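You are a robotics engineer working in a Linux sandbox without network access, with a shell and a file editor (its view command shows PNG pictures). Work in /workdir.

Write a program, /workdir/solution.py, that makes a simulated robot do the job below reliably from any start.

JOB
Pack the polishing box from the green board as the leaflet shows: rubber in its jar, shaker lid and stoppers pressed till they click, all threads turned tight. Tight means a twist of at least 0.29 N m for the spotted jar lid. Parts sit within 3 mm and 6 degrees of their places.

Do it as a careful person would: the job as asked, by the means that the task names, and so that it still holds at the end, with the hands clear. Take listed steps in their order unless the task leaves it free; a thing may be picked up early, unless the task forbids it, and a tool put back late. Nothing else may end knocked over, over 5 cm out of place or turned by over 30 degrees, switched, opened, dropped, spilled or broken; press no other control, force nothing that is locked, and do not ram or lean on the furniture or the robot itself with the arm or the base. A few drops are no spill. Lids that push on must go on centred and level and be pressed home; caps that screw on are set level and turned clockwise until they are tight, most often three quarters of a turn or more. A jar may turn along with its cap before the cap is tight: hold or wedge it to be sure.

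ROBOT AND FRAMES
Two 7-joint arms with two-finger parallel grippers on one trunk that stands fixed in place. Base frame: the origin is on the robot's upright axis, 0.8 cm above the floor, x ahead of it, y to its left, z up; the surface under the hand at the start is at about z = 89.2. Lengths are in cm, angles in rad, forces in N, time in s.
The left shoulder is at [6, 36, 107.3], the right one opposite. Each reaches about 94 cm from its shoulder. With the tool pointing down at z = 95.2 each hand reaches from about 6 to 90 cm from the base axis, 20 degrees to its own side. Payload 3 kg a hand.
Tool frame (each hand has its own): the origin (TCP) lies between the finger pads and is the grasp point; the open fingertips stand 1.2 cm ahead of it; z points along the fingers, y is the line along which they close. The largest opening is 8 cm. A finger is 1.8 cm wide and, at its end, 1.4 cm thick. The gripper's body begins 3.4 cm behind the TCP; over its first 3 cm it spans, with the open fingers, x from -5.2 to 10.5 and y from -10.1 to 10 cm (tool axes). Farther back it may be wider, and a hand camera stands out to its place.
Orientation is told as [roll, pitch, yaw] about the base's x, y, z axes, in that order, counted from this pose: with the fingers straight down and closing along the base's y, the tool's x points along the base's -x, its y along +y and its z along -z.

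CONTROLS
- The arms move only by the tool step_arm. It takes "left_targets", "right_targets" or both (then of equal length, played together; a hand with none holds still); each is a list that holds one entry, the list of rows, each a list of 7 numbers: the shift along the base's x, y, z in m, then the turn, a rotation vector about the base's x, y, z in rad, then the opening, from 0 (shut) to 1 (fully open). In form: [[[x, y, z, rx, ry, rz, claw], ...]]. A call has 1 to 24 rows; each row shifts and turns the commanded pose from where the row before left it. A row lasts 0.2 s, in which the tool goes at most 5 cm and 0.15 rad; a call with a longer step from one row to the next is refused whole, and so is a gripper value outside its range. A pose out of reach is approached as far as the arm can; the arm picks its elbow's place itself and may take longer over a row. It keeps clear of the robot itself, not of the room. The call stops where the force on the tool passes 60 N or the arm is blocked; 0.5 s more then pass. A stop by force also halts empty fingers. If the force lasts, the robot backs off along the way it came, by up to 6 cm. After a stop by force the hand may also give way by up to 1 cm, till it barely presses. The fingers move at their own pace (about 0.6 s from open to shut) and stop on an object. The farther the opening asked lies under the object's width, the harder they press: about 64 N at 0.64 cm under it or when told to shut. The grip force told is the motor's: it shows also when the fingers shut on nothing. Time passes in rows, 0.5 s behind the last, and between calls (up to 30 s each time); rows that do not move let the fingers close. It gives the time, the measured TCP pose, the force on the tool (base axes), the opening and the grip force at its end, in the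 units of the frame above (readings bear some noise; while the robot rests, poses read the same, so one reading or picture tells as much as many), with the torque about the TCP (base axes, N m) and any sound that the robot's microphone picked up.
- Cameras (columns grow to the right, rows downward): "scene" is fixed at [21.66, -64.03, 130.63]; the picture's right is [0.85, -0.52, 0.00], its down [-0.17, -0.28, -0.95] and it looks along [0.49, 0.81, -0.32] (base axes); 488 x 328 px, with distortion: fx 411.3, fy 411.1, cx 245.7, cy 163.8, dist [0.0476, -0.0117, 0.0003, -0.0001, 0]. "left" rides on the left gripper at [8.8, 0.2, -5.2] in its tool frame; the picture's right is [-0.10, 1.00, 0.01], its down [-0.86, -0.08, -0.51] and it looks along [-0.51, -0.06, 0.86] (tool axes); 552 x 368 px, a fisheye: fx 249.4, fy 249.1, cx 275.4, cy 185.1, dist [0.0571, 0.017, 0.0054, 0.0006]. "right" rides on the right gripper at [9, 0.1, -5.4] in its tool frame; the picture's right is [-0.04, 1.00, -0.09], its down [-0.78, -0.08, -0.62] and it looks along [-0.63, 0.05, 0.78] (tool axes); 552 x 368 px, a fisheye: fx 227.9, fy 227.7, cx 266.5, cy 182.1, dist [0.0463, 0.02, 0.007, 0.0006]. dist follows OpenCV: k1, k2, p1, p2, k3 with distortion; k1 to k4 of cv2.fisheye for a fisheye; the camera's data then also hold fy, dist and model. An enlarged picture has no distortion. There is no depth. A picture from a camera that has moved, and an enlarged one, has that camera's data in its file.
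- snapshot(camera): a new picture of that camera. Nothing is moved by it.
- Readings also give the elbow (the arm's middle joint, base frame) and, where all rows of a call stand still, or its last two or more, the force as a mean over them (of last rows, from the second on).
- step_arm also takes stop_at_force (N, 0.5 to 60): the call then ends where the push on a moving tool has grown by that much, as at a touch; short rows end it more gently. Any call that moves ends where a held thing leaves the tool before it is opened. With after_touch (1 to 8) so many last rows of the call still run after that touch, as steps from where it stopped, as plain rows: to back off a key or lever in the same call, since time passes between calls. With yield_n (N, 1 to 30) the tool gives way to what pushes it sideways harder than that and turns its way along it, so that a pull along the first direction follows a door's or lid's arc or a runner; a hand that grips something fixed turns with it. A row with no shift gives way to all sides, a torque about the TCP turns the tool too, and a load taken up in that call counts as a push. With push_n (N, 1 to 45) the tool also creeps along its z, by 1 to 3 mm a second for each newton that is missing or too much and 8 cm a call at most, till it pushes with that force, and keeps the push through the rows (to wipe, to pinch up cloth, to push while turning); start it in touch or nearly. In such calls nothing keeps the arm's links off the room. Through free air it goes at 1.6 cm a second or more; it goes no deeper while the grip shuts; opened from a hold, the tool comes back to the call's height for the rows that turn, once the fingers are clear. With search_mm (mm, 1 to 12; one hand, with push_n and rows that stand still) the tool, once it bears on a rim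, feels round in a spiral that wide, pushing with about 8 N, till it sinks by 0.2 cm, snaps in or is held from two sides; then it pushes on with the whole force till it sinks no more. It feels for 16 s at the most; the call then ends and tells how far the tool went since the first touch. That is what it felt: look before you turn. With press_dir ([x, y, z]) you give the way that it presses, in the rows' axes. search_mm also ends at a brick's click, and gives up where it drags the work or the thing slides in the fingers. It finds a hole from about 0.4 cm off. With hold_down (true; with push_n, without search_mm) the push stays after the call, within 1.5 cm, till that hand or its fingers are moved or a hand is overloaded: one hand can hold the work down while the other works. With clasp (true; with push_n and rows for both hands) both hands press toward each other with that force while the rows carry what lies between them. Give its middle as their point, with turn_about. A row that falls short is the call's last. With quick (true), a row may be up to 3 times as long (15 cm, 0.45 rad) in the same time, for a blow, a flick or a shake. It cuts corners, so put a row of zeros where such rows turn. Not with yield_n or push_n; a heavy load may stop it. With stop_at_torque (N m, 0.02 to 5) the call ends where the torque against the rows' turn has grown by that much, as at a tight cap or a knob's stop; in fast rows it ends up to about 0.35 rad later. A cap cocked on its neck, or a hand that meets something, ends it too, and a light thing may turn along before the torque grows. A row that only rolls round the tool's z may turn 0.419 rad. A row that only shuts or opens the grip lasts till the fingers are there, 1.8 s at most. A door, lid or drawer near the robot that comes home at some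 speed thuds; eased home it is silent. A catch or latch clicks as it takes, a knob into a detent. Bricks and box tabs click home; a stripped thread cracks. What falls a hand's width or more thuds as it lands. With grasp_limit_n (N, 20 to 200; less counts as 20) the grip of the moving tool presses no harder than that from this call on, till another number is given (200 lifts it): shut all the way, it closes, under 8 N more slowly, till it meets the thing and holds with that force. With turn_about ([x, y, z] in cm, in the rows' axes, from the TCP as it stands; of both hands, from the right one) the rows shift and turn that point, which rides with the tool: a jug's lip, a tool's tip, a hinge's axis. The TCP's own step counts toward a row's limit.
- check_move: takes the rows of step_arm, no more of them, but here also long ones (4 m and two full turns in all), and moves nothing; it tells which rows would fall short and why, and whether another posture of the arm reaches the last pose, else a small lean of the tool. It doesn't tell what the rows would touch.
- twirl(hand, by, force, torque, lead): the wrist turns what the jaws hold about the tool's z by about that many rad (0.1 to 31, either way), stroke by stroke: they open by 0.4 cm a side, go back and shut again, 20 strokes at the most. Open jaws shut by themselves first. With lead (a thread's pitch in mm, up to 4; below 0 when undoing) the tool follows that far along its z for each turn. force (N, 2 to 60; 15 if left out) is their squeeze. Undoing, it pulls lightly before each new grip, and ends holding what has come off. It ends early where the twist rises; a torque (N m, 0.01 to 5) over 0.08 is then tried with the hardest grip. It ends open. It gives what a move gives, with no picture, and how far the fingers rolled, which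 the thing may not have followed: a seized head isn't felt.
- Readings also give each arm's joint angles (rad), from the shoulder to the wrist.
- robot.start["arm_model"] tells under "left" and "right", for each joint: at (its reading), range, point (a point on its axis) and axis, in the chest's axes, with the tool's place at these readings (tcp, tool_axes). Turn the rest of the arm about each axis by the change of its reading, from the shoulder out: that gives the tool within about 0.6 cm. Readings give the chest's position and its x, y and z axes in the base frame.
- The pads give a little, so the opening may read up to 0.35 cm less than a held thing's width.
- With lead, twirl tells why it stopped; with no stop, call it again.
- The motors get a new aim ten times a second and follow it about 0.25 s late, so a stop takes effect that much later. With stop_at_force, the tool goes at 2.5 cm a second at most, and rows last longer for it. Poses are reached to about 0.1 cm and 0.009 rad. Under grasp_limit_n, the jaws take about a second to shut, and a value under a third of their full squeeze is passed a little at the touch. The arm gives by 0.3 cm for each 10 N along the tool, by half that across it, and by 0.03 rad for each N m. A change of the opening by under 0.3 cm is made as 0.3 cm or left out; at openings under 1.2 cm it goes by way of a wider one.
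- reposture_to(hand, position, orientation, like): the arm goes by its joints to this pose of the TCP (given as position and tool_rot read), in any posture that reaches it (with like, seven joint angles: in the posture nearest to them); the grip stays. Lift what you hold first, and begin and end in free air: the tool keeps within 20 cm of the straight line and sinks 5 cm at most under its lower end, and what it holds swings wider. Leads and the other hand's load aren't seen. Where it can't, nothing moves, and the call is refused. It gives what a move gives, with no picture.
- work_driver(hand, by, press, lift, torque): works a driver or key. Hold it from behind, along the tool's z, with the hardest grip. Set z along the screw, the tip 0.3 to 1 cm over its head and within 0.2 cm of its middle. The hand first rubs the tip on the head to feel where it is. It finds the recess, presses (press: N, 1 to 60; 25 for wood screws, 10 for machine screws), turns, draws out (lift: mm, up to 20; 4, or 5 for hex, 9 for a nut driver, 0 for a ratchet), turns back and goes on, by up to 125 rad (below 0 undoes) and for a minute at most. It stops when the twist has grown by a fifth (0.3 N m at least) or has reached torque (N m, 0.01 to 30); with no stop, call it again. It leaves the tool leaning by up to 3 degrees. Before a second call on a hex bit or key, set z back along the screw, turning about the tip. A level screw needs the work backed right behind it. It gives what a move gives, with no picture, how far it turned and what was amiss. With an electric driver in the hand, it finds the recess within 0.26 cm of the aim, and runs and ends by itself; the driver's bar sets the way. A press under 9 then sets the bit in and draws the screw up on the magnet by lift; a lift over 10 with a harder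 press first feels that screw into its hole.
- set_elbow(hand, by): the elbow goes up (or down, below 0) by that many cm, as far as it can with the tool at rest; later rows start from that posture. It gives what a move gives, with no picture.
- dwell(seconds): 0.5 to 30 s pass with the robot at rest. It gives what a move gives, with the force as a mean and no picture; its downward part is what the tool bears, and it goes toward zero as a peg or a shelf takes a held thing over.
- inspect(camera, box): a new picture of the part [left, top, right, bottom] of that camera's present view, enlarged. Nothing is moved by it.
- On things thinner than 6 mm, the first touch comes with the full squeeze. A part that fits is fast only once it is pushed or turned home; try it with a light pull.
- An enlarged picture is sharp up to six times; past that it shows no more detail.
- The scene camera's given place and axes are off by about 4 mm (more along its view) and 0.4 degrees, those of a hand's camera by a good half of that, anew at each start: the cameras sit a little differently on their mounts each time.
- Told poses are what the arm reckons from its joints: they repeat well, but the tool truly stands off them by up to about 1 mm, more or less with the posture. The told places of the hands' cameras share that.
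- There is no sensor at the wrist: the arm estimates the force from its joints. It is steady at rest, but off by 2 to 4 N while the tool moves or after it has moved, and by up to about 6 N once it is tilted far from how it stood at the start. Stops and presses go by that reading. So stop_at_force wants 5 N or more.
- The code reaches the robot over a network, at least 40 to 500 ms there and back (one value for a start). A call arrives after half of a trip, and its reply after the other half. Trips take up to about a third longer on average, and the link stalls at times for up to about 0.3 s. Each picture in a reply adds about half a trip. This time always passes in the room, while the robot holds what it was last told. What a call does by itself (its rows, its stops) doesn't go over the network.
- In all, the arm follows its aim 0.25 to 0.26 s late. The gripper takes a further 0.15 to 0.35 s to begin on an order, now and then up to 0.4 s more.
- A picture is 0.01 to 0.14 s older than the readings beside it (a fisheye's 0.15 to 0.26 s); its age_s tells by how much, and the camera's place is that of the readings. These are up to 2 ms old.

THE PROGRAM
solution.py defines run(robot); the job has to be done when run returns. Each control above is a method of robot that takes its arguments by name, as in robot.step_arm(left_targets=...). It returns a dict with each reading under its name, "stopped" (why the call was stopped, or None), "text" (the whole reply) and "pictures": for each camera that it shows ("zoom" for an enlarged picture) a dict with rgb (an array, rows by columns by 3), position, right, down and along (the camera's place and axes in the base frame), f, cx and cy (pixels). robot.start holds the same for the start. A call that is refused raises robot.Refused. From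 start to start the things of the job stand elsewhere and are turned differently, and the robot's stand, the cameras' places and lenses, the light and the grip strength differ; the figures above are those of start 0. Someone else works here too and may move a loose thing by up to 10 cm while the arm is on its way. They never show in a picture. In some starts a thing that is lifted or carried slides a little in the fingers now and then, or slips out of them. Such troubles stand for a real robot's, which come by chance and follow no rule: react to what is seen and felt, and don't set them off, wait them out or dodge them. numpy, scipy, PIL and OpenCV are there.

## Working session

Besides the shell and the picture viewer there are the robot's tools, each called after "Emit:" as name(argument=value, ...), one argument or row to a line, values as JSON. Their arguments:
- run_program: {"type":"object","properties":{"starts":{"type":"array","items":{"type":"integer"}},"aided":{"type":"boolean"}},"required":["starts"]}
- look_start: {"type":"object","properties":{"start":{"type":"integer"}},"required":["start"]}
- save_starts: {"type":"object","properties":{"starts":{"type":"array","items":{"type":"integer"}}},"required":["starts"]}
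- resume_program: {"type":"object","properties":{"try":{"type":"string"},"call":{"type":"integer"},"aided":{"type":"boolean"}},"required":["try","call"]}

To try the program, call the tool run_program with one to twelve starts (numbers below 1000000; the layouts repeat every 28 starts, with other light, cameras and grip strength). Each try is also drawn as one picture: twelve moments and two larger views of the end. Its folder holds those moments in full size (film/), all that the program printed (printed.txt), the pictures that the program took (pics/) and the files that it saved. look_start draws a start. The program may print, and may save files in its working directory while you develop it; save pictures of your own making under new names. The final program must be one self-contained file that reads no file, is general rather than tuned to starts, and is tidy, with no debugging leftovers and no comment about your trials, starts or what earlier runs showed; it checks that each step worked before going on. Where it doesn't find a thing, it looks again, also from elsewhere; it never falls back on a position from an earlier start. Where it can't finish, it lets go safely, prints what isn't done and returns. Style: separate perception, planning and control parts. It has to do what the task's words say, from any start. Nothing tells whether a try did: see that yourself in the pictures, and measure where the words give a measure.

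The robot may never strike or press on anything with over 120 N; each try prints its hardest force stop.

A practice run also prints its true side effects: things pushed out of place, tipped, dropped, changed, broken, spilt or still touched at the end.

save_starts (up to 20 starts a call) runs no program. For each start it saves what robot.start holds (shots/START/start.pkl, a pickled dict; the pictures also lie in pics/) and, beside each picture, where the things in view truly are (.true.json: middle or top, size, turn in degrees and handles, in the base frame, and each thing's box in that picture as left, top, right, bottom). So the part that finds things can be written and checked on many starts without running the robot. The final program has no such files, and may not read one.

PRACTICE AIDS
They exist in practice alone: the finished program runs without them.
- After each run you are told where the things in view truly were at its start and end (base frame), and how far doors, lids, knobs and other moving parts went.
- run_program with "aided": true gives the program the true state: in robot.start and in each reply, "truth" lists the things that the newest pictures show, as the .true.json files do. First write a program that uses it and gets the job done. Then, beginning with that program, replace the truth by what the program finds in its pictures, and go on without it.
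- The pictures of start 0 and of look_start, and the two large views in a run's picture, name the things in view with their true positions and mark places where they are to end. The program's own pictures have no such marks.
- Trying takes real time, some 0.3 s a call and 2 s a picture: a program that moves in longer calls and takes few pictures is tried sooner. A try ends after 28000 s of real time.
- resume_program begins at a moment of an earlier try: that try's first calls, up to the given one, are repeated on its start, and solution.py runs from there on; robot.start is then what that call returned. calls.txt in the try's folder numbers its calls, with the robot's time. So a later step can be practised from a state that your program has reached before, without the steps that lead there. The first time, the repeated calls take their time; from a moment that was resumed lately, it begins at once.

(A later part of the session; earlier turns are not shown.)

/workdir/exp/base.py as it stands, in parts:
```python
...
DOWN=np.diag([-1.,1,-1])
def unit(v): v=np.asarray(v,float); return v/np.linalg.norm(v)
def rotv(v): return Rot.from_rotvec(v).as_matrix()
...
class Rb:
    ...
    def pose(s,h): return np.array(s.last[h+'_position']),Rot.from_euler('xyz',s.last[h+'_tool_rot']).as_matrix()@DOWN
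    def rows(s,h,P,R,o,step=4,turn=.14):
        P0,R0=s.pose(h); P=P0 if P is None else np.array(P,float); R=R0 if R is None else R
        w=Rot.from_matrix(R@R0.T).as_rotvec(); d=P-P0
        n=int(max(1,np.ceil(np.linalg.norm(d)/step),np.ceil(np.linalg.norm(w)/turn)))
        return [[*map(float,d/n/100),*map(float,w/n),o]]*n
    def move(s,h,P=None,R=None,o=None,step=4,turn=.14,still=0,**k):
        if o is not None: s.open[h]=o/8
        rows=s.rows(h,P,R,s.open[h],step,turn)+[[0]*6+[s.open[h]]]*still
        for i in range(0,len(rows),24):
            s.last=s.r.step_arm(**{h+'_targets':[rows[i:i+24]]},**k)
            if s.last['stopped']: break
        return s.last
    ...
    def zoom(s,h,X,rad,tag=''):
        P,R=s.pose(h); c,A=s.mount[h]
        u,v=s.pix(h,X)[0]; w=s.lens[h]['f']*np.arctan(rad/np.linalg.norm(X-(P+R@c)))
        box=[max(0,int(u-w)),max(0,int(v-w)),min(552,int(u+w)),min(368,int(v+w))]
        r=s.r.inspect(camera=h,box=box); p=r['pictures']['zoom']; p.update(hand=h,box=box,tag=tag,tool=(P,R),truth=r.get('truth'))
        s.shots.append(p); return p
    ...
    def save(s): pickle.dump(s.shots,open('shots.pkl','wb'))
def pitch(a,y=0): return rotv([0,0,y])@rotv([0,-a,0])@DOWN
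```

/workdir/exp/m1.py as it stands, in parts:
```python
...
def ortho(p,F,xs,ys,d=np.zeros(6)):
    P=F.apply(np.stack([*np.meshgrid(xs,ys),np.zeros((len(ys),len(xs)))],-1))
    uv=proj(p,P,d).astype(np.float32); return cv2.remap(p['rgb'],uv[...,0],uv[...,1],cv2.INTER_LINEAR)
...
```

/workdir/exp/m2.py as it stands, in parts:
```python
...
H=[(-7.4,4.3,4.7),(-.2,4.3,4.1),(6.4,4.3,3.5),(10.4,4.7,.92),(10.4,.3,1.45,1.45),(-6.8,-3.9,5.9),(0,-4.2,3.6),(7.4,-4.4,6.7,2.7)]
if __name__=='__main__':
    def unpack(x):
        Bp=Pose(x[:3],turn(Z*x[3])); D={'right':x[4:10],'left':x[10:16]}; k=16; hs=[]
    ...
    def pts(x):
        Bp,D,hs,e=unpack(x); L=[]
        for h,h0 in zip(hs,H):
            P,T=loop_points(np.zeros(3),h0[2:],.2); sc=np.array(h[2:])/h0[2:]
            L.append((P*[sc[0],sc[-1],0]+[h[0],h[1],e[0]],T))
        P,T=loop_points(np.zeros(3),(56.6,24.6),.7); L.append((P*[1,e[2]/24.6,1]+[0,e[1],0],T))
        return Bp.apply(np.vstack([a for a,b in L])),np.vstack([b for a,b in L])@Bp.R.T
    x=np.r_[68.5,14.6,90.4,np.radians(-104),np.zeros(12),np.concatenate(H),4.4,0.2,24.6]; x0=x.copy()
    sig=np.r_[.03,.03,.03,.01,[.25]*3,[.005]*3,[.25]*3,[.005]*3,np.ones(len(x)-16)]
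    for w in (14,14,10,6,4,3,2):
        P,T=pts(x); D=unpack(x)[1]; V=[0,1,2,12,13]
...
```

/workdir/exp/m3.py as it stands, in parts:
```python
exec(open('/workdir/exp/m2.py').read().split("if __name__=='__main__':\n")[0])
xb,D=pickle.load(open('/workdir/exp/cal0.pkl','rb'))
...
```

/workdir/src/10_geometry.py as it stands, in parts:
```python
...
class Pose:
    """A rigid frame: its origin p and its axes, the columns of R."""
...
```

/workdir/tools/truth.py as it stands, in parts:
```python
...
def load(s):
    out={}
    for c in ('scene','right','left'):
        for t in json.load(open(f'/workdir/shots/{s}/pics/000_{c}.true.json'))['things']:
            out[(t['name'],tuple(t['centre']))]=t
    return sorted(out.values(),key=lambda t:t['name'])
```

View /workdir/pics/a.png

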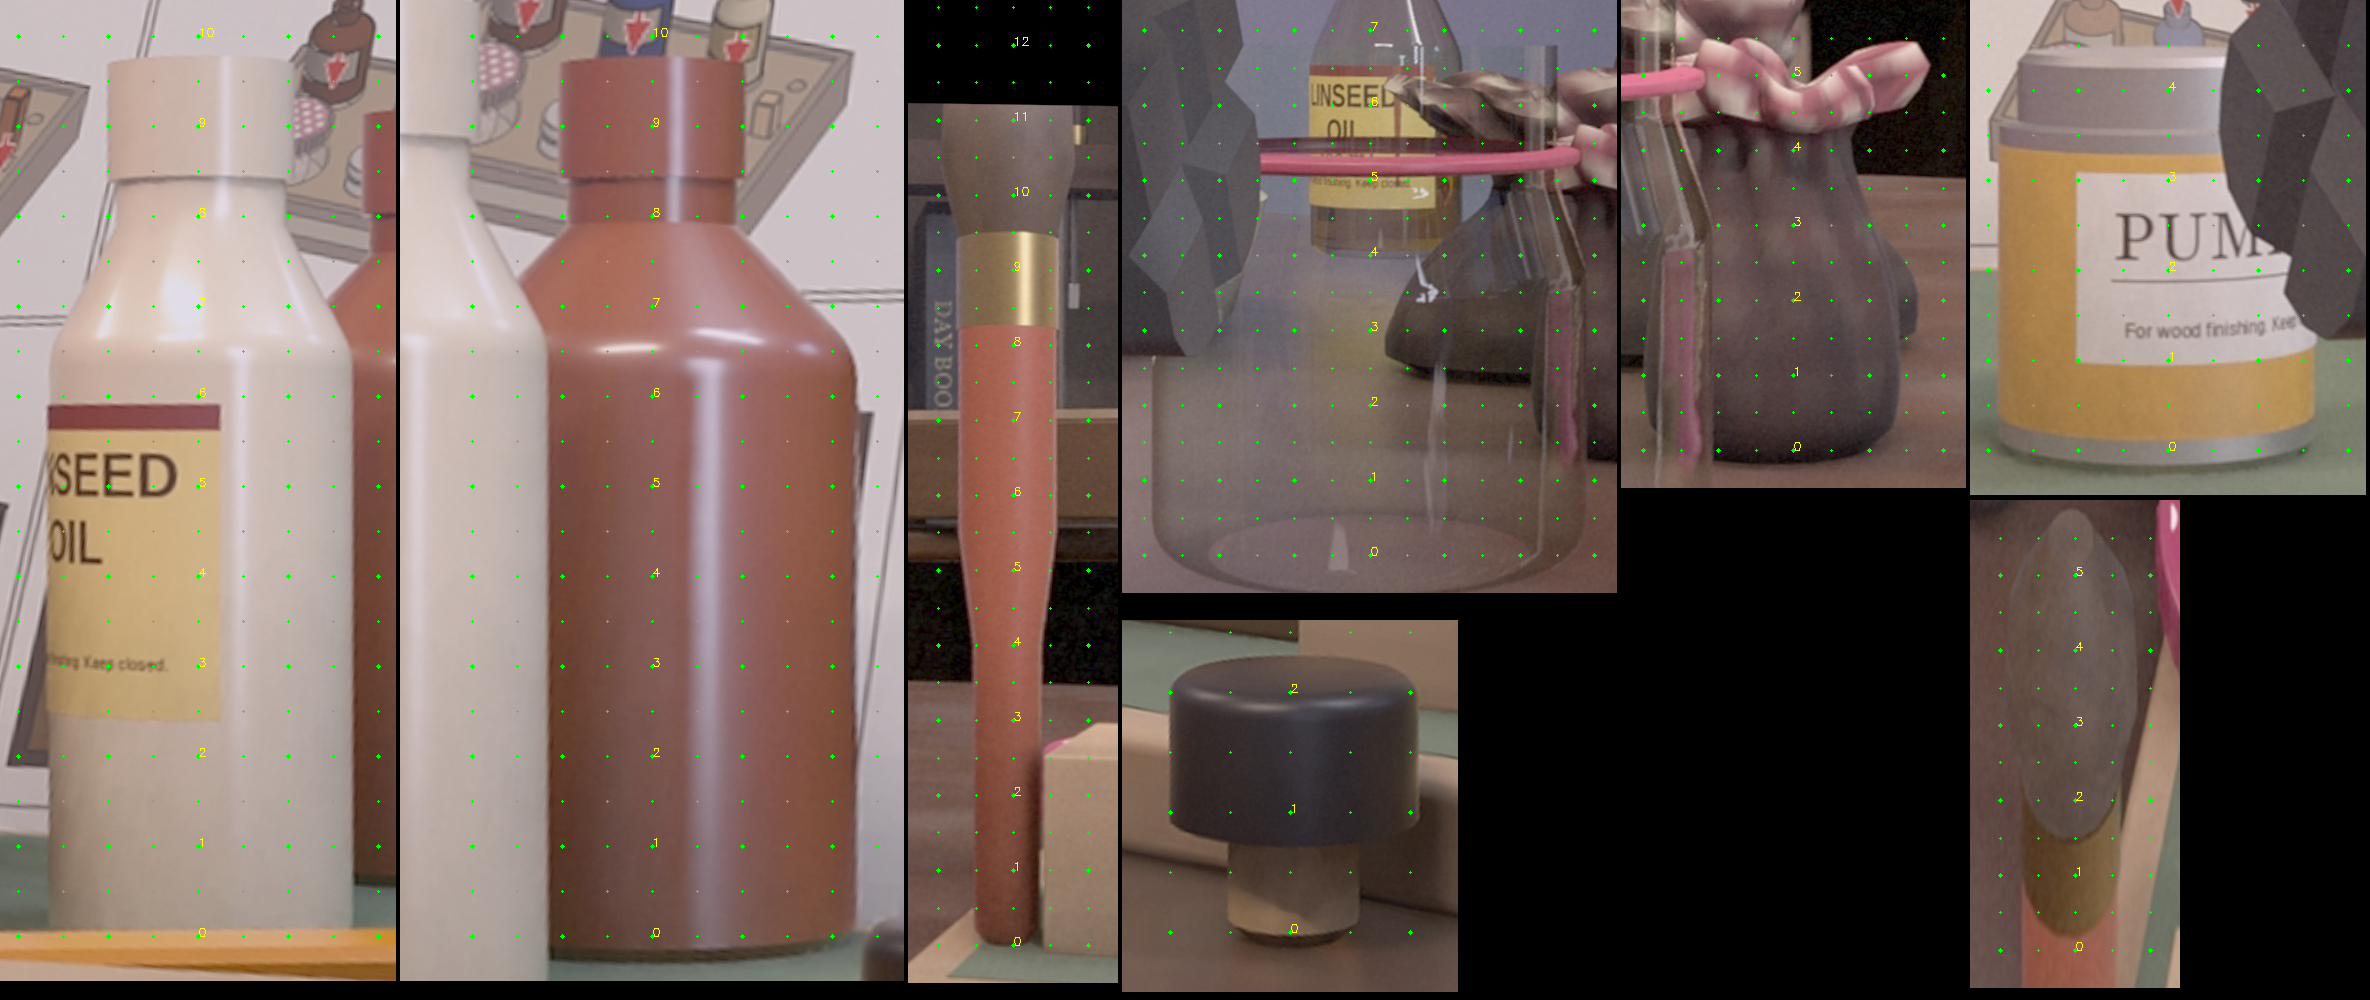

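```bash
cd /workdir; cat exp/base.py - > solution.py <<'E'
def run(robot):
    b=Rb(robot); A=np.array; sc=robot.start['pictures']['scene']; log=open('log.txt','w')
    def shot(h,X,w,tag):
        q=A([sc['right'],sc['down'],sc['along']])@(X-sc['position']); u,v=q[:2]/q[2]*sc['f']+[sc['cx'],sc['cy']]
        p=robot.inspect(camera='scene',box=[int(max(0,u-w)),int(max(0,v-w)),int(u+w),int(v+w)])['pictures']['zoom']; p.update(tool=b.pose(h),tag=tag,hand=h); b.shots.append(p)
    def st(h,t=''): print(t,b.last[h+'_position'],b.last[h+'_tool_rot'],b.last[h+'_joint angles'],b.last[h+'_elbow'],b.last[h+'_ft_force'],b.last[h+'_moment'],b.last['stopped'],b.last['t'],file=log)
    b.move('right',[40,-45,125])
    for h,P in (('left',A([42,0,106.])),('right',A([42,-8,108.]))):
        for k in (0,1):
            e=unit(P-sc['position']); s=unit(np.cross(e,[0,0,1.])); z=np.cross(e,s)
            R=np.c_[np.cross(e,z),e,z] if k==0 else np.c_[-e,np.cross(z,-e),z]
            b.move(h,P+[0,0,10],R); b.move(h,P,R,still=2); st(h)
            shot(h,P-R[:,2]*8,85,'hand'); shot(h,P-R[:,2]*2,36,'finger')
        for o in (8,4,0):
            b.move(h,o=o,still=3); b.zoom(h,b.pose(h)[0],6,'own')
        b.move(h,P+[0,0,14],o=8)
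        b.move(h,[45,40 if h=='left' else -40,122],DOWN); st(h)
    h='left'
    for P,R in (([70,50,120],pitch(0,-1.5)),([70,50,120],pitch(0,-3.0)),([85,50,112],rotv([0,-.5,0])@pitch(0,-3.0)),([94,50,108],rotv([0,-.8,0])@pitch(0,-3.0)),([96,50,104],rotv([0,-.8,0])@pitch(0,-3.0)),([110,50,108],rotv([0,-.8,0])@pitch(0,-3.0)),([60,40,120],pitch(0,-3.0)),([50,30,120],pitch(0,-1.5)),([50,30,115],rotv([.8,0,0])@pitch(0,-1.5)),([50,30,115],rotv([-1.4,0,0])@pitch(0,-1.5)),([50,30,120],DOWN),([35,0,110],DOWN)):
        t=time.time(); r=robot.check_move(left_targets=[b.rows(h,P,R,1,1000,10)]); print(time.time()-t,{k:v for k,v in r.items()},file=log)
        if P[0]<100: b.move(h,P,R); st(h,P)
    b.save(); log.close()
E
```

```text
(no output)
```

Emit:
run_program(
  starts=[0],
  aided=true,
)

```text
start 0: the program ran to its end; ended at 81 s after 56 calls; force stops 0; side effects: none; picture: runs/007_start0/film.png
truly, at the start (base frame, cm): stone polish bottle middle [74.8, -4.9, 95.3], turned 53.0 degrees; stone spirit bottle middle [70.4, -23.6, 91.2], turned 167.0 degrees; stone oil bottle middle [67.9, -2.6, 95.3], turned -139.0 degrees; small rubber jar middle [68.9, 51.0, 92.6], turned -79.0 degrees; small polishing rubber middle [77.0, 48.2, 92.0], turned -172.0 degrees; pumice shaker middle [69.9, 34.2, 92.6], turned -74.0 degrees; short polish brush middle [65.4, 44.1, 96.6], turned 174.0 degrees; shellac stick middle [58.8, -3.2, 91.1], turned 131.0 degrees; small cork block middle [50.7, -15.3, 90.5], turned 18.0 degrees; cork stopper middle [57.9, -8.5, 91.5], turned -40.0 degrees; cork stopper middle [51.1, 2.3, 90.3], turned 140.0 degrees; cork stopper middle [48.5, -5.9, 90.2], turned 2.0 degrees; spotted jar lid middle [74.4, 40.7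, 91.1], turned 110.0 degrees; shaker lid middle [90.7, 38.5, 89.8], turned 155.0 degrees; fitted polishing box middle [68.5, 14.6, 92.9], turned -104.0 degrees; baize work board middle [68.7, 14.6, 91.1], turned -104.0 degrees
truly, at the end (base frame, cm): stone polish bottle middle [74.8, -4.9, 95.3], turned 53.0 degrees; stone spirit bottle middle [70.4, -23.6, 91.2], turned 167.0 degrees; stone oil bottle middle [67.9, -2.6, 95.3], turned -139.0 degrees; small rubber jar middle [68.9, 51.0, 92.6], turned -79.0 degrees; small polishing rubber middle [77.0, 48.2, 92.0], turned -172.0 degrees; pumice shaker middle [69.9, 34.2, 92.6], turned -74.0 degrees; short polish brush middle [65.4, 44.1, 96.6], turned 174.0 degrees; shellac stick middle [58.8, -3.2, 91.1], turned 131.0 degrees; small cork block middle [50.7, -15.3, 90.5], turned 18.0 degrees; cork stopper middle [57.9, -8.5, 91.5], turned -40.0 degrees; cork stopper middle [51.1, 2.3, 90.3], turned 140.0 degrees; cork stopper middle [48.5, -5.9, 90.2], turned 2.0 degrees; spotted jar lid middle [74.4, 40.7, 91.1], turned 110.0 degrees; shaker lid middle [90.7, 38.5, 89.8], turned 155.0 degrees; fitted polishing box middle [68.5, 14.6, 92.9], turned -104.0 degrees; baize work board middle [68.7, 14.6, 91.1], turned -104.0 degrees
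```

```bash
cd /workdir; tail -n +7 runs/007_start0/log.txt | cut -c1-520 | uniq -f1 | awk '!(/every row/ && c++>0)'; cat > exp/m4.py <<'E'
exec(open('/workdir/exp/m2.py').read().split("if __name__=='__main__':\n")[0])
S=pickle.load(open('/workdir/runs/007_start0/shots.pkl','rb'))
def side(i,k,x0,x1,z0,z1,ppc,g):
    p=S[i]; T=Pose(*p['tool']); F=T*Pose(R=np.c_[X,Z,-Y] if k==0 else np.c_[Y,Z,X])
    o=ortho(p,F,np.arange(x0,x1,1/ppc),np.arange(z0,z1,1/ppc)); o=np.ascontiguousarray((255*(o/255.)**.7).astype(np.uint8)[...,::-1])
    for gx in np.arange(x0,x1,g):
        for gy in np.arange(z0,z1,g):
            c=(int(round((gx-x0)*ppc)),int(round((gy-z0)*ppc))); cv2.circle(o,c,2 if gx==0 or gy==0 else 1,(0,200,0),-1)
            if gx==0 and gy%2==0: cv2.putText(o,str(int(gy)),c,0,.4,(0,0,255))
    return np.pad(o,((0,660-len(o)),(0,4),(0,0)))
a=[side(0,0,-12,14,-26,4,22,2),side(2,1,-14,14,-26,4,22,2),side(7,0,-8,14,-26,4,22,2),side(3,1,0,7,-6,2,40,1)]
s=side(1,0,-4,3,-6,2,40,1); a[3][330:]=s[:330]
cv2.imwrite('/workdir/pics/a.png',np.hstack(a))
E
python3 exp/m4.py
```

```text
0.16054558753967285 {'stopped': None, 'text': 'every row is in reach', 'every row is in reach': '', 'truth': [{'name': 'stone polish bottle', 'centre': [74.8, -4.9, 95.3], 'size': [4.6, 4.6, 9.8], 'yaw': 53.0, 'tilt': 0, 'foot_top_z': [90.4, 100.2]}, {'name': 'stone spirit bottle', 'centre': [70.4, -23.6, 91.2], 'size': [4.0, 4.0, 9.8], 'yaw': 167.0, 'tilt': 90, 'foot_top_z': [88.5, 93.9]}, {'name': 'stone oil bottle', 'centre': [67.9, -2.6, 95.3], 'size': [3.4, 3.4, 9.8], 'yaw': -139.0, 'tilt': 0, 'foot_top_z': [9
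[70, 50, 120] [70.02, 50.0, 120.07] [-0.005, -0.002, -1.503] [0.075, 0.351, -0.375, 1.288, 0.127, 1.531, -1.789] [24.3, 37.7, 134.31] [-2.3, 0.7, 0.7] [-0.17, -0.23, -0.08] None 53.4
[70, 50, 120] [70.06, 49.98, 119.93] [0.003, 0.002, -3.0] [-0.072, 0.33, -0.183, 1.302, 0.063, 1.513, -3.248] [23.8, 38.81, 134.6] [-0.2, 0.5, -0.1] [0.05, -0.01, -0.06] None 56.5
[85, 50, 112] [84.95, 49.95, 111.99] [0.078, 0.492, -2.979] [-0.07, 0.557, -0.159, 1.323, 0.244, 0.787, -3.314] [29.51, 38.99, 129.79] [-0.5, -1.0, 1.8] [-0.04, 0.2, -0.01] None 58.6
[94, 50, 108] [94.0, 50.04, 107.93] [0.148, 0.791, -2.941] [-0.134, 0.862, -0.044, 1.049, 0.333, 0.456, -3.391] [35.11, 40.3, 121.59] [-2.0, -1.4, 0.6] [0.02, -0.01, 0.03] None 60.4
[96, 50, 104] [96.06, 49.98, 104.08] [0.147, 0.787, -2.93] [-0.133, 1.025, -0.049, 0.862, 0.305, 0.478, -3.348] [37.02, 40.49, 116.7] [-1.3, 0.3, 1.4] [-0.09, -0.02, -0.05] None 61.7
0.20239639282226562 {'stopped': None, 'text': 'left hand would fall short: row 1 (row 1: the arm is stretched; short by 13.0 cm and 0.0 rad; no clear posture reaches the last pose from here)', 'left hand would fall short': 'row 1 (row 1: the arm is stretched; short by 13.0 cm and 0.0 rad; no clear posture reaches the last pose from here)', 'truth': [{'name': 'stone polish bottle', 'centre': [74.8, -4.9, 95.3], 'size': [4.6, 4.6, 9.8], 'yaw': 53.0, 'tilt': 0, 'foot_top_z': [90.4, 100.2]}, {'name': 'stone spirit bott
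[60, 40, 120] [59.92, 39.97, 119.96] [0.005, 0.007, -3.0] [0.086, -0.075, -0.154, 1.826, -0.007, 1.382, -3.068] [11.81, 36.81, 139.39] [-1.9, -0.3, 0.4] [0.01, -0.22, -0.08] None 65.3
[50, 30, 120] [50.09, 29.87, 119.93] [0.002, -0.002, -1.503] [0.098, -0.367, 0.033, 2.128, 0.014, 1.379, -1.377] [2.41, 36.11, 139.79] [-2.3, -0.4, 0.0] [0.06, -0.16, -0.05] None 68.4
[50, 30, 115] [49.96, 30.11, 115.09] [0.066, 0.793, -1.466] [0.082, -0.209, 0.33, 2.159, -0.649, 1.553, -0.963] [6.91, 33.22, 139.81] [-2.0, 0.3, 1.1] [-0.05, -0.13, -0.36] None 70.6
[50, 30, 115] [49.98, 29.95, 114.95] [-0.36, -1.388, -1.204] [0.218, -0.173, -0.534, 2.349, 1.178, 1.665, -2.166] [8.43, 39.8, 139.68] [-1.8, 0.1, -1.7] [-0.3, 0.3, 0.1] None 74.7
[50, 30, 120] [50.0, 29.97, 119.94] [0.005, -0.002, 0.005] [-0.239, -0.391, 0.314, 2.128, 0.115, 1.388, 0.038] [2.01, 32.41, 139.5] [0.1, -0.3, 0.0] [-0.08, 0.0, -0.19] None 78.6
[35, 0, 110] [34.9, -0.04, 110.01] [0.0, 0.005, -0.005] [-0.044, -0.431, 0.845, 2.283, 0.347, 1.182, 0.609] [-2.01, 29.49, 138.29] [-1.0, 0.2, -0.4] [-0.02, -0.17, -0.03] None 81.4
```

View /workdir/pics/a.png

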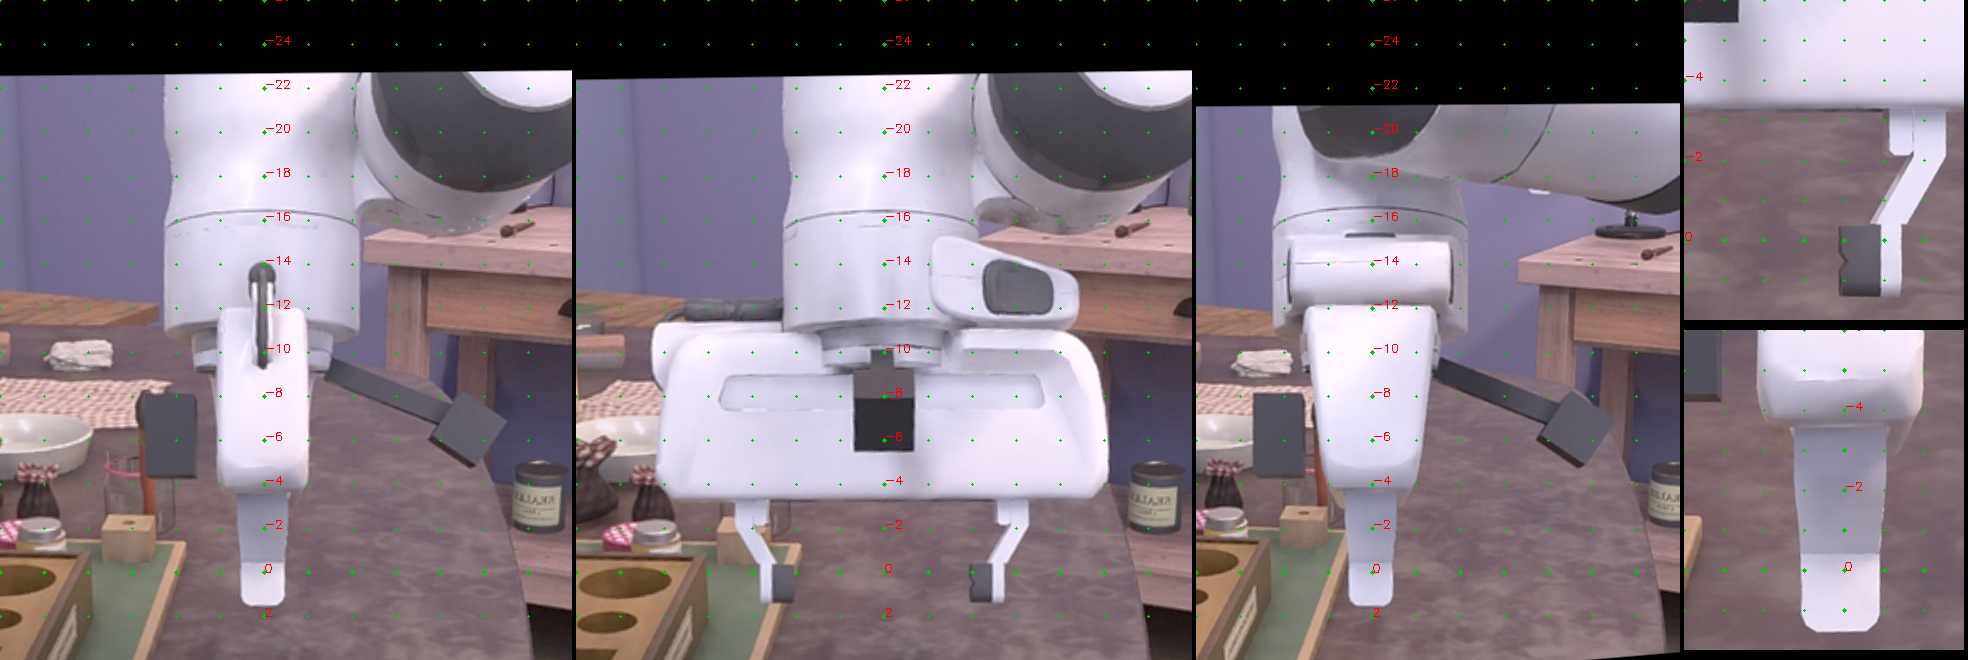

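```bash
cd /workdir; sed -i 's|        P,T=loop_points(np.zeros(3),(56.6,24.6),.7);|        L.append(loop_points(5*Z,(24.2,16.6),.3)); L.append(line_points([-12,-8.3,0],[12,-8.3,0],.3))\n&|; s|^H=.*|H=[(-7.6,4.4,4.76),(-.3,4.4,4.16),(6.4,4.4,3.56),(10.4,4.8,1),(10.4,.4,1.45,1.45),(-7,-3.8,5.96),(-.1,-4.2,3.66),(7.4,-4.4,6.76,2.76)]|; s|np.zeros(12),np.concatenate(H),4.4,0.2,24.6\]; x0=x.copy()|np.zeros(12),np.concatenate(H),4.5,0.2,24.4]; x0=x.copy(); x[4:16]=[ 0.368, -0.048,  0.071, -0.   ,  0.002,  0.003, 0.281,  0.024, -0.204, -0.004, -0.004, -0.002]|; s|for w in (14,14,10,6,4,3,2)|for w in (6,6,4,4,3,3,2)|' exp/m2.py; python3 exp/m2.py | tail -12
cat > exp/e1.py <<'E'
POCK=dict(polish=(-7.7,4.4),spirit=(-.4,4.4),oil=(6.3,4.4),brush=(10.3,4.8),stick=(10.3,.4),jar=(-7.1,-3.8),shaker=(-.2,-4.2),block=(7.3,-4.4))
class Ex(Rb):
    def __init__(s,robot):
        Rb.__init__(s,robot); s.log=open('log.txt','w',buffering=1)
    def tr(s,n):
        return [t for t in s.last['truth'] if t['name'].endswith(n)]
    def c(s,n): return np.array(s.tr(n)[0]['centre'])
    def pocket(s,n):
        b=s.tr('polishing box')[0]; return np.array(b['centre'])+rotv([0,0,np.radians(b['yaw'])])@np.r_[POCK[n],-2.5]
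    def st(s,h,t='',*names):
        L=s.last; std=('text','t','truth','pictures','chest position','chest axes')
        print(t,L['t'],L[h+'_position'],L[h+'_tool_rot'],'F',L[h+'_ft_force'],'M',L[h+'_moment'],'w',L[h+'_grip_width'],L[h+'_grip_force'],{k:v for k,v in L.items() if k not in std and not k.startswith(('left_','right_')) and 'joints allow' not in k and v is not None},file=s.log)
        for n in names:
            for q in s.tr(n): print('     ',{k:v for k,v in q.items() if k not in('size','box','foot_top_z')},file=s.log)
    def pick(s,h,n,P,R,o,f,up=112):
        s.move(h,[P[0],P[1],up],R,o); s.move(h,P+[0,0,2],R); s.move(h,P,R,step=1)
        s.move(h,o=0,still=2,grasp_limit_n=f); s.st(h,'grip '+n,n)
        s.move(h,[P[0],P[1],up],R); s.st(h,'lift',n)
    def over(s,h,P,R,up=112):
        s.move(h,[P[0],P[1],up],R); s.move(h,P+[0,0,1],R); s.move(h,P,R,step=.5)
    def leave(s,h,o,n,up=112):
        s.move(h,o=o,still=1); P,R=s.pose(h); s.move(h,[P[0],P[1],up],R); s.st(h,'left',n)
E
cat exp/base.py exp/e1.py - > solution.py <<'E'
def run(robot):
    b=Ex(robot); A=np.array; h='left'; R=pitch(0,-1.75); Z=A([0,0,1.])
    b.move('right',[45,-30,122])
    b.pick(h,'rubber jar',b.c('rubber jar')+3.0*Z,R,7,25)
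    b.zoom(h,b.pose(h)[0]-2*Z,5,'jar')
    P=b.pocket('jar'); b.over(h,P+(4.5+6.4+.5)*Z+[.2,0,0],R); b.st(h,'over','rubber jar')
    b.move(h,P+(4.5+6.4-3.5)*Z+[.2,0,0],R,step=.3,stop_at_force=6); b.st(h,'down','rubber jar')
    b.move(h,still=3,push_n=10,search_mm=4); b.st(h,'search','rubber jar')
    b.leave(h,7,'rubber jar')
    b.pick(h,'small polishing rubber',b.c('small polishing rubber')+2.7*Z,R,6,20)
    b.zoom(h,b.pose(h)[0]-2*Z,5,'rubber')
    P=b.c('rubber jar'); b.over(h,P+(3.4+5.45+.5)*Z,R)
    b.move(h,P+(3.4+1.4)*Z,R,step=.5,stop_at_force=6); b.st(h,'down','small polishing rubber')
    b.zoom(h,b.pose(h)[0]-2*Z,5,'rubber')
    b.leave(h,5,'small polishing rubber')
    b.pick(h,'jar lid',b.c('jar lid')+.75*Z,R,7.5,30)
    R=pitch(0,1.4)
    P=b.c('rubber jar'); b.over(h,P+(3.4+1.45+.6)*Z,R)
    b.zoom(h,b.pose(h)[0]-2*Z,5,'lid')
    b.move(h,P+(3.4)*Z,R,step=.2,stop_at_force=6); b.st(h,'down','jar lid','rubber jar')
    b.move(h,still=3,push_n=8,search_mm=3); b.st(h,'search','jar lid','rubber jar')
    for i in range(9):
        b.last=robot.step_arm(left_targets=[[[0,0,0,0,0,-.1,0]]*5],push_n=20,stop_at_torque=.6,grasp_limit_n=60); b.st(h,'turn','jar lid','rubber jar')
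        if b.last['stopped']: break
    b.zoom(h,b.pose(h)[0]-2*Z,5,'lid')
    b.leave(h,7.5,'polishing box')
    b.save()
E
```

```text
[68.581 14.737 90.275]
-103.78604094255415
{'right': array([ 0.321,  0.006, -0.114, -0.   ,  0.004,  0.001]), 'left': array([ 0.256, -0.069, -0.36 , -0.006, -0.003, -0.004])}
[-7.791  4.383  4.77 ]
[-0.483  4.382  4.164]
[6.215 4.38  3.585]
[10.22   4.78   1.015]
[10.448  0.374  1.885  1.435]
[-7.185 -3.822  5.972]
[-0.283 -4.225  3.668]
[ 7.599 -4.427  7.562  2.75 ]
[ 4.677  0.227 24.466]
```

Emit:
run_program(
  starts=[24],
  aided=true,
)

```text
start 24: the program ran to its end; ended at 106 s after 52 calls; force stops 0; side effects: none; picture: runs/008_start24/film.png
truly, at the start (base frame, cm): stone polish bottle middle [73.5, -19.9, 95.7], turned -145.0 degrees; stone spirit bottle middle [74.5, -24.5, 95.7], turned 34.0 degrees; stone oil bottle middle [66.3, -15.5, 95.7], turned -144.0 degrees; small rubber jar middle [77.1, 18.5, 94.2], turned 139.0 degrees; small polishing rubber middle [81.5, 30.5, 92.3], turned -164.0 degrees; pumice shaker middle [66.3, 21.1, 93.0], turned -101.0 degrees; short polish brush middle [61.4, 27.8, 97.1], turned -115.0 degrees; shellac stick middle [60.8, -14.6, 91.4], turned 151.0 degrees; small cork block middle [62.5, -26.4, 93.0], turned -38.0 degrees; cork stopper middle [59.6, -21.9, 91.9], turned -81.0 degrees; cork stopper middle [48.2, -16.0, 90.7], turned -73.0 degrees; cork stopper middle [47.0, -26.0, 90.7], turned 136.0 degrees; spotted jar lid middle [70.1, 35.5, 90.3], turned -94.0 degrees; shaker lid middle [67.8, 27.2, 91.3], turned 138.0 degrees; checked polishing rubber middle [79.4, 38.7, 91.8]; fitted polishing box middle [65.9, 1.2, 93.3], turned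 -100.0 degrees
truly, at the end (base frame, cm): stone polish bottle middle [73.5, -19.9, 95.7], turned -145.0 degrees; stone spirit bottle middle [74.5, -24.5, 95.7], turned 34.0 degrees; stone oil bottle middle [66.3, -15.5, 95.7], turned -144.0 degrees; small rubber jar middle [63.3, 9.0, 96.4], turned 140.0 degrees; small polishing rubber middle [63.1, 8.8, 96.1], turned -172.0 degrees; pumice shaker middle [66.3, 21.1, 93.0], turned -101.0 degrees; short polish brush middle [61.4, 27.8, 97.1], turned -115.0 degrees; shellac stick middle [60.8, -14.6, 91.4], turned 142.0 degrees; small cork block middle [62.5, -26.4, 93.0], turned -38.0 degrees; cork stopper middle [59.6, -21.9, 91.9], turned -81.0 degrees; cork stopper middle [48.2, -16.0, 90.7], turned -73.0 degrees; cork stopper middle [47.0, -26.0, 90.7], turned 136.0 degrees; spotted jar lid middle [63.8, 11.7, 98.2], turned 114.0 degrees; shaker lid middle [67.8, 27.2, 91.3], turned 138.0 degrees; fitted polishing box middle [65.9, 1.2, 93.3], turned -100.0 degrees; baize work board middle [66.1, 1.2, 91.5], turned -100.0 degrees
```

```bash
cd /workdir; cat $(ls -d runs/* | tail -1)/log.txt | sed "s/'name': //; s/'centre': //"
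```

```text
grip rubber jar 9.8 [77.09, 18.49, 97.25] [0.002, 0.0, -1.747] F [0.0, 2.2, -0.2] M [-0.13, 0.04, 0.1] w 5.03 21.7 {}
      {'small rubber jar', [77.1, 18.5, 94.2], 'yaw': 139.0, 'tilt': 0}
lift 11.2 [77.09, 18.5, 111.95] [-0.005, 0.003, -1.756] F [0.4, 0.3, -2.2] M [0.02, -0.05, 0.14] w 5.03 21.4 {}
      {'small rubber jar', [77.1, 18.5, 108.9], 'yaw': 138.0, 'tilt': 0}
over 15.5 [63.61, 8.8, 102.2] [-0.002, 0.0, -1.745] F [-0.6, 0.1, -0.8] M [0.01, -0.16, 0.08] w 5.03 20.9 {}
      {'small rubber jar', [63.6, 8.8, 99.1], 'yaw': 139.0, 'tilt': 0}
down 17.0 [63.59, 8.8, 101.51] [-0.002, 0.0, -1.745] F [-1.6, 0.8, 1.7] M [-0.05, -0.12, 0.1] w 5.03 21.2 {'stopped': "stopped in row 4 (left hand): the force on the tool changed by as much as was asked; the commanded pose now lies on the row's line, as far along as the tool got", 'stopped in row 4 (left hand)': "the force on the tool changed by as much as was asked; the commanded pose now lies on the row's line, as far along as the tool got"}
      {'small rubber jar', [63.6, 8.8, 98.4], 'yaw': 139.0, 'tilt': 0}
search 24.8 [63.31, 8.77, 99.46] [0.002, -0.004, -1.76] F [-0.4, 0.6, -0.4] M [-0.02, -0.17, 0.04] w 5.03 21.4 {'stopped': 'stopped in row 4 (left hand): it sank and bears again, or is held from two sides; the commanded pose is now the measured one', 'the left tool went since the first touch': [-0.26, 0.01, -2.03], 'stopped in row 4 (left hand)': 'it sank and bears again, or is held from two sides; the commanded pose is now the measured one'}
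      {'small rubber jar', [63.3, 8.8, 96.4], 'yaw': 138.0, 'tilt': 0}
left 27.4 [63.37, 8.79, 111.99] [0.0, -0.004, -1.758] F [-0.6, 0.5, -0.3] M [0.02, -0.06, -0.02] w 7.03 0.0 {}
      {'small rubber jar', [63.3, 8.8, 96.4], 'yaw': 138.0, 'tilt': 0}
grip small polishing rubber 35.7 [81.51, 30.54, 94.94] [-0.002, -0.003, -1.745] F [-0.6, 1.9, 0.2] M [-0.11, -0.04, 0.09] w 2.77 17.8 {}
      {'small polishing rubber', [81.7, 30.5, 92.3], 'yaw': -164.0, 'tilt': 0}
lift 38.0 [81.5, 30.48, 112.02] [0.0, 0.0, -1.754] F [-1.1, 1.0, 0.2] M [0.0, -0.07, 0.08] w 2.71 18.4 {}
      {'small polishing rubber', [81.5, 30.4, 109.3], 'yaw': -165.0, 'tilt': 4}
down 45.2 [63.32, 8.8, 101.2] [-0.002, -0.003, -1.745] F [-0.1, 0.0, 1.2] M [0.1, -0.12, 0.1] w 2.71 18.7 {}
      {'small polishing rubber', [63.3, 8.8, 98.4], 'yaw': -165.0, 'tilt': 5}
left 47.9 [63.27, 8.82, 112.06] [-0.002, -0.003, -1.745] F [0.2, 2.0, 0.7] M [-0.11, -0.05, -0.03] w 5.03 0.0 {}
      {'small polishing rubber', [63.1, 8.6, 96.1], 'yaw': -174.0, 'tilt': 0}
grip jar lid 54.6 [70.07, 35.52, 91.02] [0.0, 0.002, -1.746] F [-0.9, -0.2, 0.2] M [0.09, -0.15, 0.14] w 5.5 28.5 {}
      {'spotted jar lid', [70.1, 35.5, 90.3], 'yaw': -94.0, 'tilt': 0}
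lift 56.4 [70.08, 35.57, 112.05] [-0.002, 0.002, -1.746] F [-0.6, 1.0, -0.7] M [-0.11, -0.1, 0.06] w 5.5 29.3 {}
      {'spotted jar lid', [70.1, 35.5, 111.3], 'yaw': -94.0, 'tilt': 0}
down 78.7 [63.38, 10.74, 101.35] [0.033, 0.005, 1.522] F [-0.8, 0.9, 3.4] M [0.01, -0.22, 0.08] w 5.5 28.7 {}
      {'spotted jar lid', [63.3, 10.7, 100.5], 'yaw': 94.0, 'tilt': 2}
      {'small rubber jar', [63.3, 8.9, 96.4], 'yaw': 138.0, 'tilt': 0}
search 95.7 [63.31, 11.0, 101.29] [0.03, 0.005, 1.532] F [-1.4, 0.3, 7.9] M [-0.19, -0.36, 0.01] w 5.5 28.7 {'left hand out of reach, approached as far as the arm can': 'row 4 (row 4: joint 7 at its end (1 is at the shoulder); short by 0.0 cm and 0.0 rad)', 'the left tool went since the first touch': [-0.09, 0.25, -0.02]}
      {'spotted jar lid', [63.3, 11.0, 100.5], 'yaw': 94.0, 'tilt': 2}
      {'small rubber jar', [63.3, 9.0, 96.4], 'yaw': 140.0, 'tilt': 2}
turn 97.0 [63.38, 11.0, 101.3] [0.031, 0.005, 1.523] F [-1.2, 1.2, 8.8] M [-0.32, -0.2, 0.0] w 5.47 47.6 {'left hand out of reach, approached as far as the arm can': 'row 1 (row 1: joint 7 at its end (1 is at the shoulder); short by 0.0 cm and 0.087 rad)'}
      {'spotted jar lid', [63.3, 11.0, 100.5], 'yaw': 94.0, 'tilt': 2}
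      {'small rubber jar', [63.4, 9.0, 96.4], 'yaw': 140.0, 'tilt': 2}
turn 97.8 [63.38, 11.01, 101.29] [0.03, 0.005, 1.523] F [-1.0, 1.3, 8.8] M [-0.31, -0.22, 0.0] w 5.47 48.0 {'left hand out of reach, approached as far as the arm can': 'row 1 (row 1: joint 7 at its end (1 is at the shoulder); short by 0.0 cm and 0.105 rad)'}
      {'spotted jar lid', [63.3, 11.0, 100.5], 'yaw': 94.0, 'tilt': 2}
      {'small rubber jar', [63.4, 9.0, 96.4], 'yaw': 140.0, 'tilt': 2}
turn 98.5 [63.39, 11.01, 101.29] [0.03, 0.005, 1.523] F [-0.9, 1.2, 8.6] M [-0.3, -0.23, 0.0] w 5.47 47.7 {'left hand out of reach, approached as far as the arm can': 'row 1 (row 1: joint 7 at its end (1 is at the shoulder); short by 0.0 cm and 0.105 rad)'}
      {'spotted jar lid', [63.3, 11.0, 100.5], 'yaw': 94.0, 'tilt': 2}
      {'small rubber jar', [63.4, 9.0, 96.4], 'yaw': 140.0, 'tilt': 2}
turn 99.3 [63.39, 11.01, 101.29] [0.03, 0.005, 1.523] F [-0.7, 1.3, 8.7] M [-0.29, -0.23, 0.01] w 5.47 48.1 {'left hand out of reach, approached as far as the arm can': 'row 1 (row 1: joint 7 at its end (1 is at the shoulder); short by 0.0 cm and 0.105 rad)'}
      {'spotted jar lid', [63.3, 11.0, 100.5], 'yaw': 94.0, 'tilt': 2}
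      {'small rubber jar', [63.4, 9.0, 96.4], 'yaw': 140.0, 'tilt': 2}
turn 100.1 [63.39, 11.02, 101.29] [0.03, 0.005, 1.523] F [-0.6, 1.3, 8.7] M [-0.29, -0.24, 0.01] w 5.47 48.1 {'left hand out of reach, approached as far as the arm can': 'row 1 (row 1: joint 7 at its end (1 is at the shoulder); short by 0.0 cm and 0.105 rad)'}
      {'spotted jar lid', [63.3, 11.0, 100.5], 'yaw': 94.0, 'tilt': 2}
      {'small rubber jar', [63.4, 9.0, 96.4], 'yaw': 140.0, 'tilt': 2}
turn 100.9 [63.4, 11.02, 101.29] [0.03, 0.005, 1.523] F [-0.5, 1.4, 8.7] M [-0.3, -0.25, 0.01] w 5.47 47.7 {'left hand out of reach, approached as far as the arm can': 'row 1 (row 1: joint 7 at its end (1 is at the shoulder); short by 0.0 cm and 0.105 rad)'}
      {'spotted jar lid', [63.4, 11.0, 100.5], 'yaw': 94.0, 'tilt': 2}
      {'small rubber jar', [63.4, 9.0, 96.4], 'yaw': 140.0, 'tilt': 2}
turn 101.7 [63.4, 11.02, 101.29] [0.03, 0.005, 1.523] F [-0.5, 1.4, 8.6] M [-0.29, -0.25, 0.01] w 5.47 47.8 {'left hand out of reach, approached as far as the arm can': 'row 1 (row 1: joint 7 at its end (1 is at the shoulder); short by 0.0 cm and 0.105 rad)'}
      {'spotted jar lid', [63.4, 11.0, 100.5], 'yaw': 94.0, 'tilt': 2}
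      {'small rubber jar', [63.4, 9.0, 96.4], 'yaw': 140.0, 'tilt': 2}
turn 102.5 [63.4, 11.02, 101.29] [0.03, 0.005, 1.523] F [-0.4, 1.4, 8.7] M [-0.28, -0.25, 0.01] w 5.47 48.2 {'left hand out of reach, approached as far as the arm can': 'row 1 (row 1: joint 7 at its end (1 is at the shoulder); short by 0.0 cm and 0.105 rad)'}
      {'spotted jar lid', [63.4, 11.0, 100.5], 'yaw': 94.0, 'tilt': 2}
      {'small rubber jar', [63.4, 9.0, 96.4], 'yaw': 140.0, 'tilt': 2}
turn 103.3 [63.4, 11.02, 101.29] [0.03, 0.003, 1.523] F [-0.4, 1.3, 8.6] M [-0.28, -0.26, 0.01] w 5.47 48.0 {'left hand out of reach, approached as far as the arm can': 'row 1 (row 1: joint 7 at its end (1 is at the shoulder); short by 0.0 cm and 0.105 rad)'}
      {'spotted jar lid', [63.4, 11.0, 100.5], 'yaw': 94.0, 'tilt': 2}
      {'small rubber jar', [63.4, 9.0, 96.4], 'yaw': 140.0, 'tilt': 2}
left 106.2 [63.31, 11.05, 105.57] [0.037, 0.004, 1.533] F [-0.5, 0.5, -0.7] M [-0.04, -0.03, 0.04] w 7.48 0.0 {'left hand out of reach, approached as far as the arm can': 'row 2 (row 2: joint 7 at its end (1 is at the shoulder); short by 2.4 cm and 0.0 rad)'}
      {'fitted polishing box', [65.9, 1.2, 93.3], 'yaw': -100.0, 'tilt': 0}
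```

```bash
cd /workdir; grep -n " 5[5-7]\.[0-9] s" runs/008_start24/calls.txt; python3 - <<'E'
import re
s=open('/workdir/exp/e1.py').read()
s=s.replace("{k:v for k,v in L.items() if k not in std and not k.startswith(('left_','right_'))","{k[-22:]:(v[26:70] if k=='stopped' else v) for k,v in L.items() if k not in std and not k.startswith(('left_','right_','stopped in'))")
s=s.replace("is not None},file=s.log)","is not None},end=' ',file=s.log)").replace("print('     ',{k:v for k,v in q.items() if k not in('size','box','foot_top_z')},file=s.log)","print('|',*[v for k,v in q.items() if k not in('name','size','box','foot_top_z')],end=' ',file=s.log)\n        print(file=s.log)")
open('/workdir/exp/e1.py','w').write(s)
E
cat exp/base.py exp/e1.py - > solution.py <<'E'
def run(robot):
    b=Ex(robot); A=np.array; h='left'; Z=A([0,0,1.]); b.open[h]=0
    b.move(h,None,pitch(0,0))
    R=pitch(0,1.4)
    P=b.c('rubber jar'); b.over(h,P+(3.4+1.45+.6)*Z,R)
    b.zoom(h,b.pose(h)[0]-2*Z,5,'lid')
    b.move(h,P+(3.0)*Z,R,step=.2,stop_at_force=6); b.st(h,'down','jar lid','rubber jar')
    b.move(h,still=3,push_n=8,search_mm=3); b.st(h,'search','jar lid','rubber jar')
    for i in range(9):
        b.last=robot.step_arm(left_targets=[[[0,0,0,0,0,-.1,0]]*5],push_n=20,stop_at_torque=.6,grasp_limit_n=60); b.st(h,'turn','jar lid','rubber jar')
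        if b.last['stopped']: break
    b.zoom(h,b.pose(h)[0]-2*Z,5,'lid')
    b.leave(h,7.5,'polishing box')
    b.save()
E
```

```text
32:32 56.4 s step_arm
```

Emit:
resume_program(
  try="008_start24",
  call=32,
  aided=true,
)

```text
start 24: the program ran to its end; ended at 93 s after 21 calls; force stops 0; side effects: none; picture: runs/009_start24/film.png
truly, at the start (base frame, cm): stone polish bottle middle [73.5, -19.9, 95.7], turned -145.0 degrees; stone spirit bottle middle [74.5, -24.5, 95.7], turned 34.0 degrees; stone oil bottle middle [66.3, -15.5, 95.7], turned -144.0 degrees; small rubber jar middle [77.1, 18.5, 94.2], turned 139.0 degrees; small polishing rubber middle [81.5, 30.5, 92.3], turned -164.0 degrees; pumice shaker middle [66.3, 21.1, 93.0], turned -101.0 degrees; short polish brush middle [61.4, 27.8, 97.1], turned -115.0 degrees; shellac stick middle [60.8, -14.6, 91.4], turned 151.0 degrees; small cork block middle [62.5, -26.4, 93.0], turned -38.0 degrees; cork stopper middle [59.6, -21.9, 91.9], turned -81.0 degrees; cork stopper middle [48.2, -16.0, 90.7], turned -73.0 degrees; cork stopper middle [47.0, -26.0, 90.7], turned 136.0 degrees; spotted jar lid middle [70.1, 35.5, 90.3], turned -94.0 degrees; shaker lid middle [67.8, 27.2, 91.3], turned 138.0 degrees; checked polishing rubber middle [79.4, 38.7, 91.8]; fitted polishing box middle [65.9, 1.2, 93.3], turned -100.0 degrees
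truly, at the end (base frame, cm): stone polish bottle middle [73.5, -19.9, 95.7], turned -145.0 degrees; stone spirit bottle middle [74.5, -24.6, 95.7], turned 34.0 degrees; stone oil bottle middle [66.3, -15.5, 95.7], turned -144.0 degrees; small rubber jar middle [63.4, 8.8, 96.4], turned 136.0 degrees; small polishing rubber middle [63.2, 8.6, 96.1], turned -174.0 degrees; pumice shaker middle [66.3, 21.1, 93.0], turned -101.0 degrees; short polish brush middle [61.4, 27.8, 97.1], turned -115.0 degrees; shellac stick middle [60.8, -14.7, 91.4], turned 142.0 degrees; small cork block middle [62.5, -26.4, 93.0], turned -38.0 degrees; cork stopper middle [59.6, -21.9, 91.9], turned -81.0 degrees; cork stopper middle [48.2, -16.0, 90.7], turned -73.0 degrees; cork stopper middle [47.0, -26.0, 90.7], turned 136.0 degrees; spotted jar lid middle [63.4, 8.8, 99.4], turned -170.0 degrees; shaker lid middle [67.8, 27.2, 91.3], turned 138.0 degrees; fitted polishing box middle [65.9, 1.2, 93.3], turned -99.0 degrees; baize work board middle [66.1, 1.1, 91.5], turned -100.0 degrees
```

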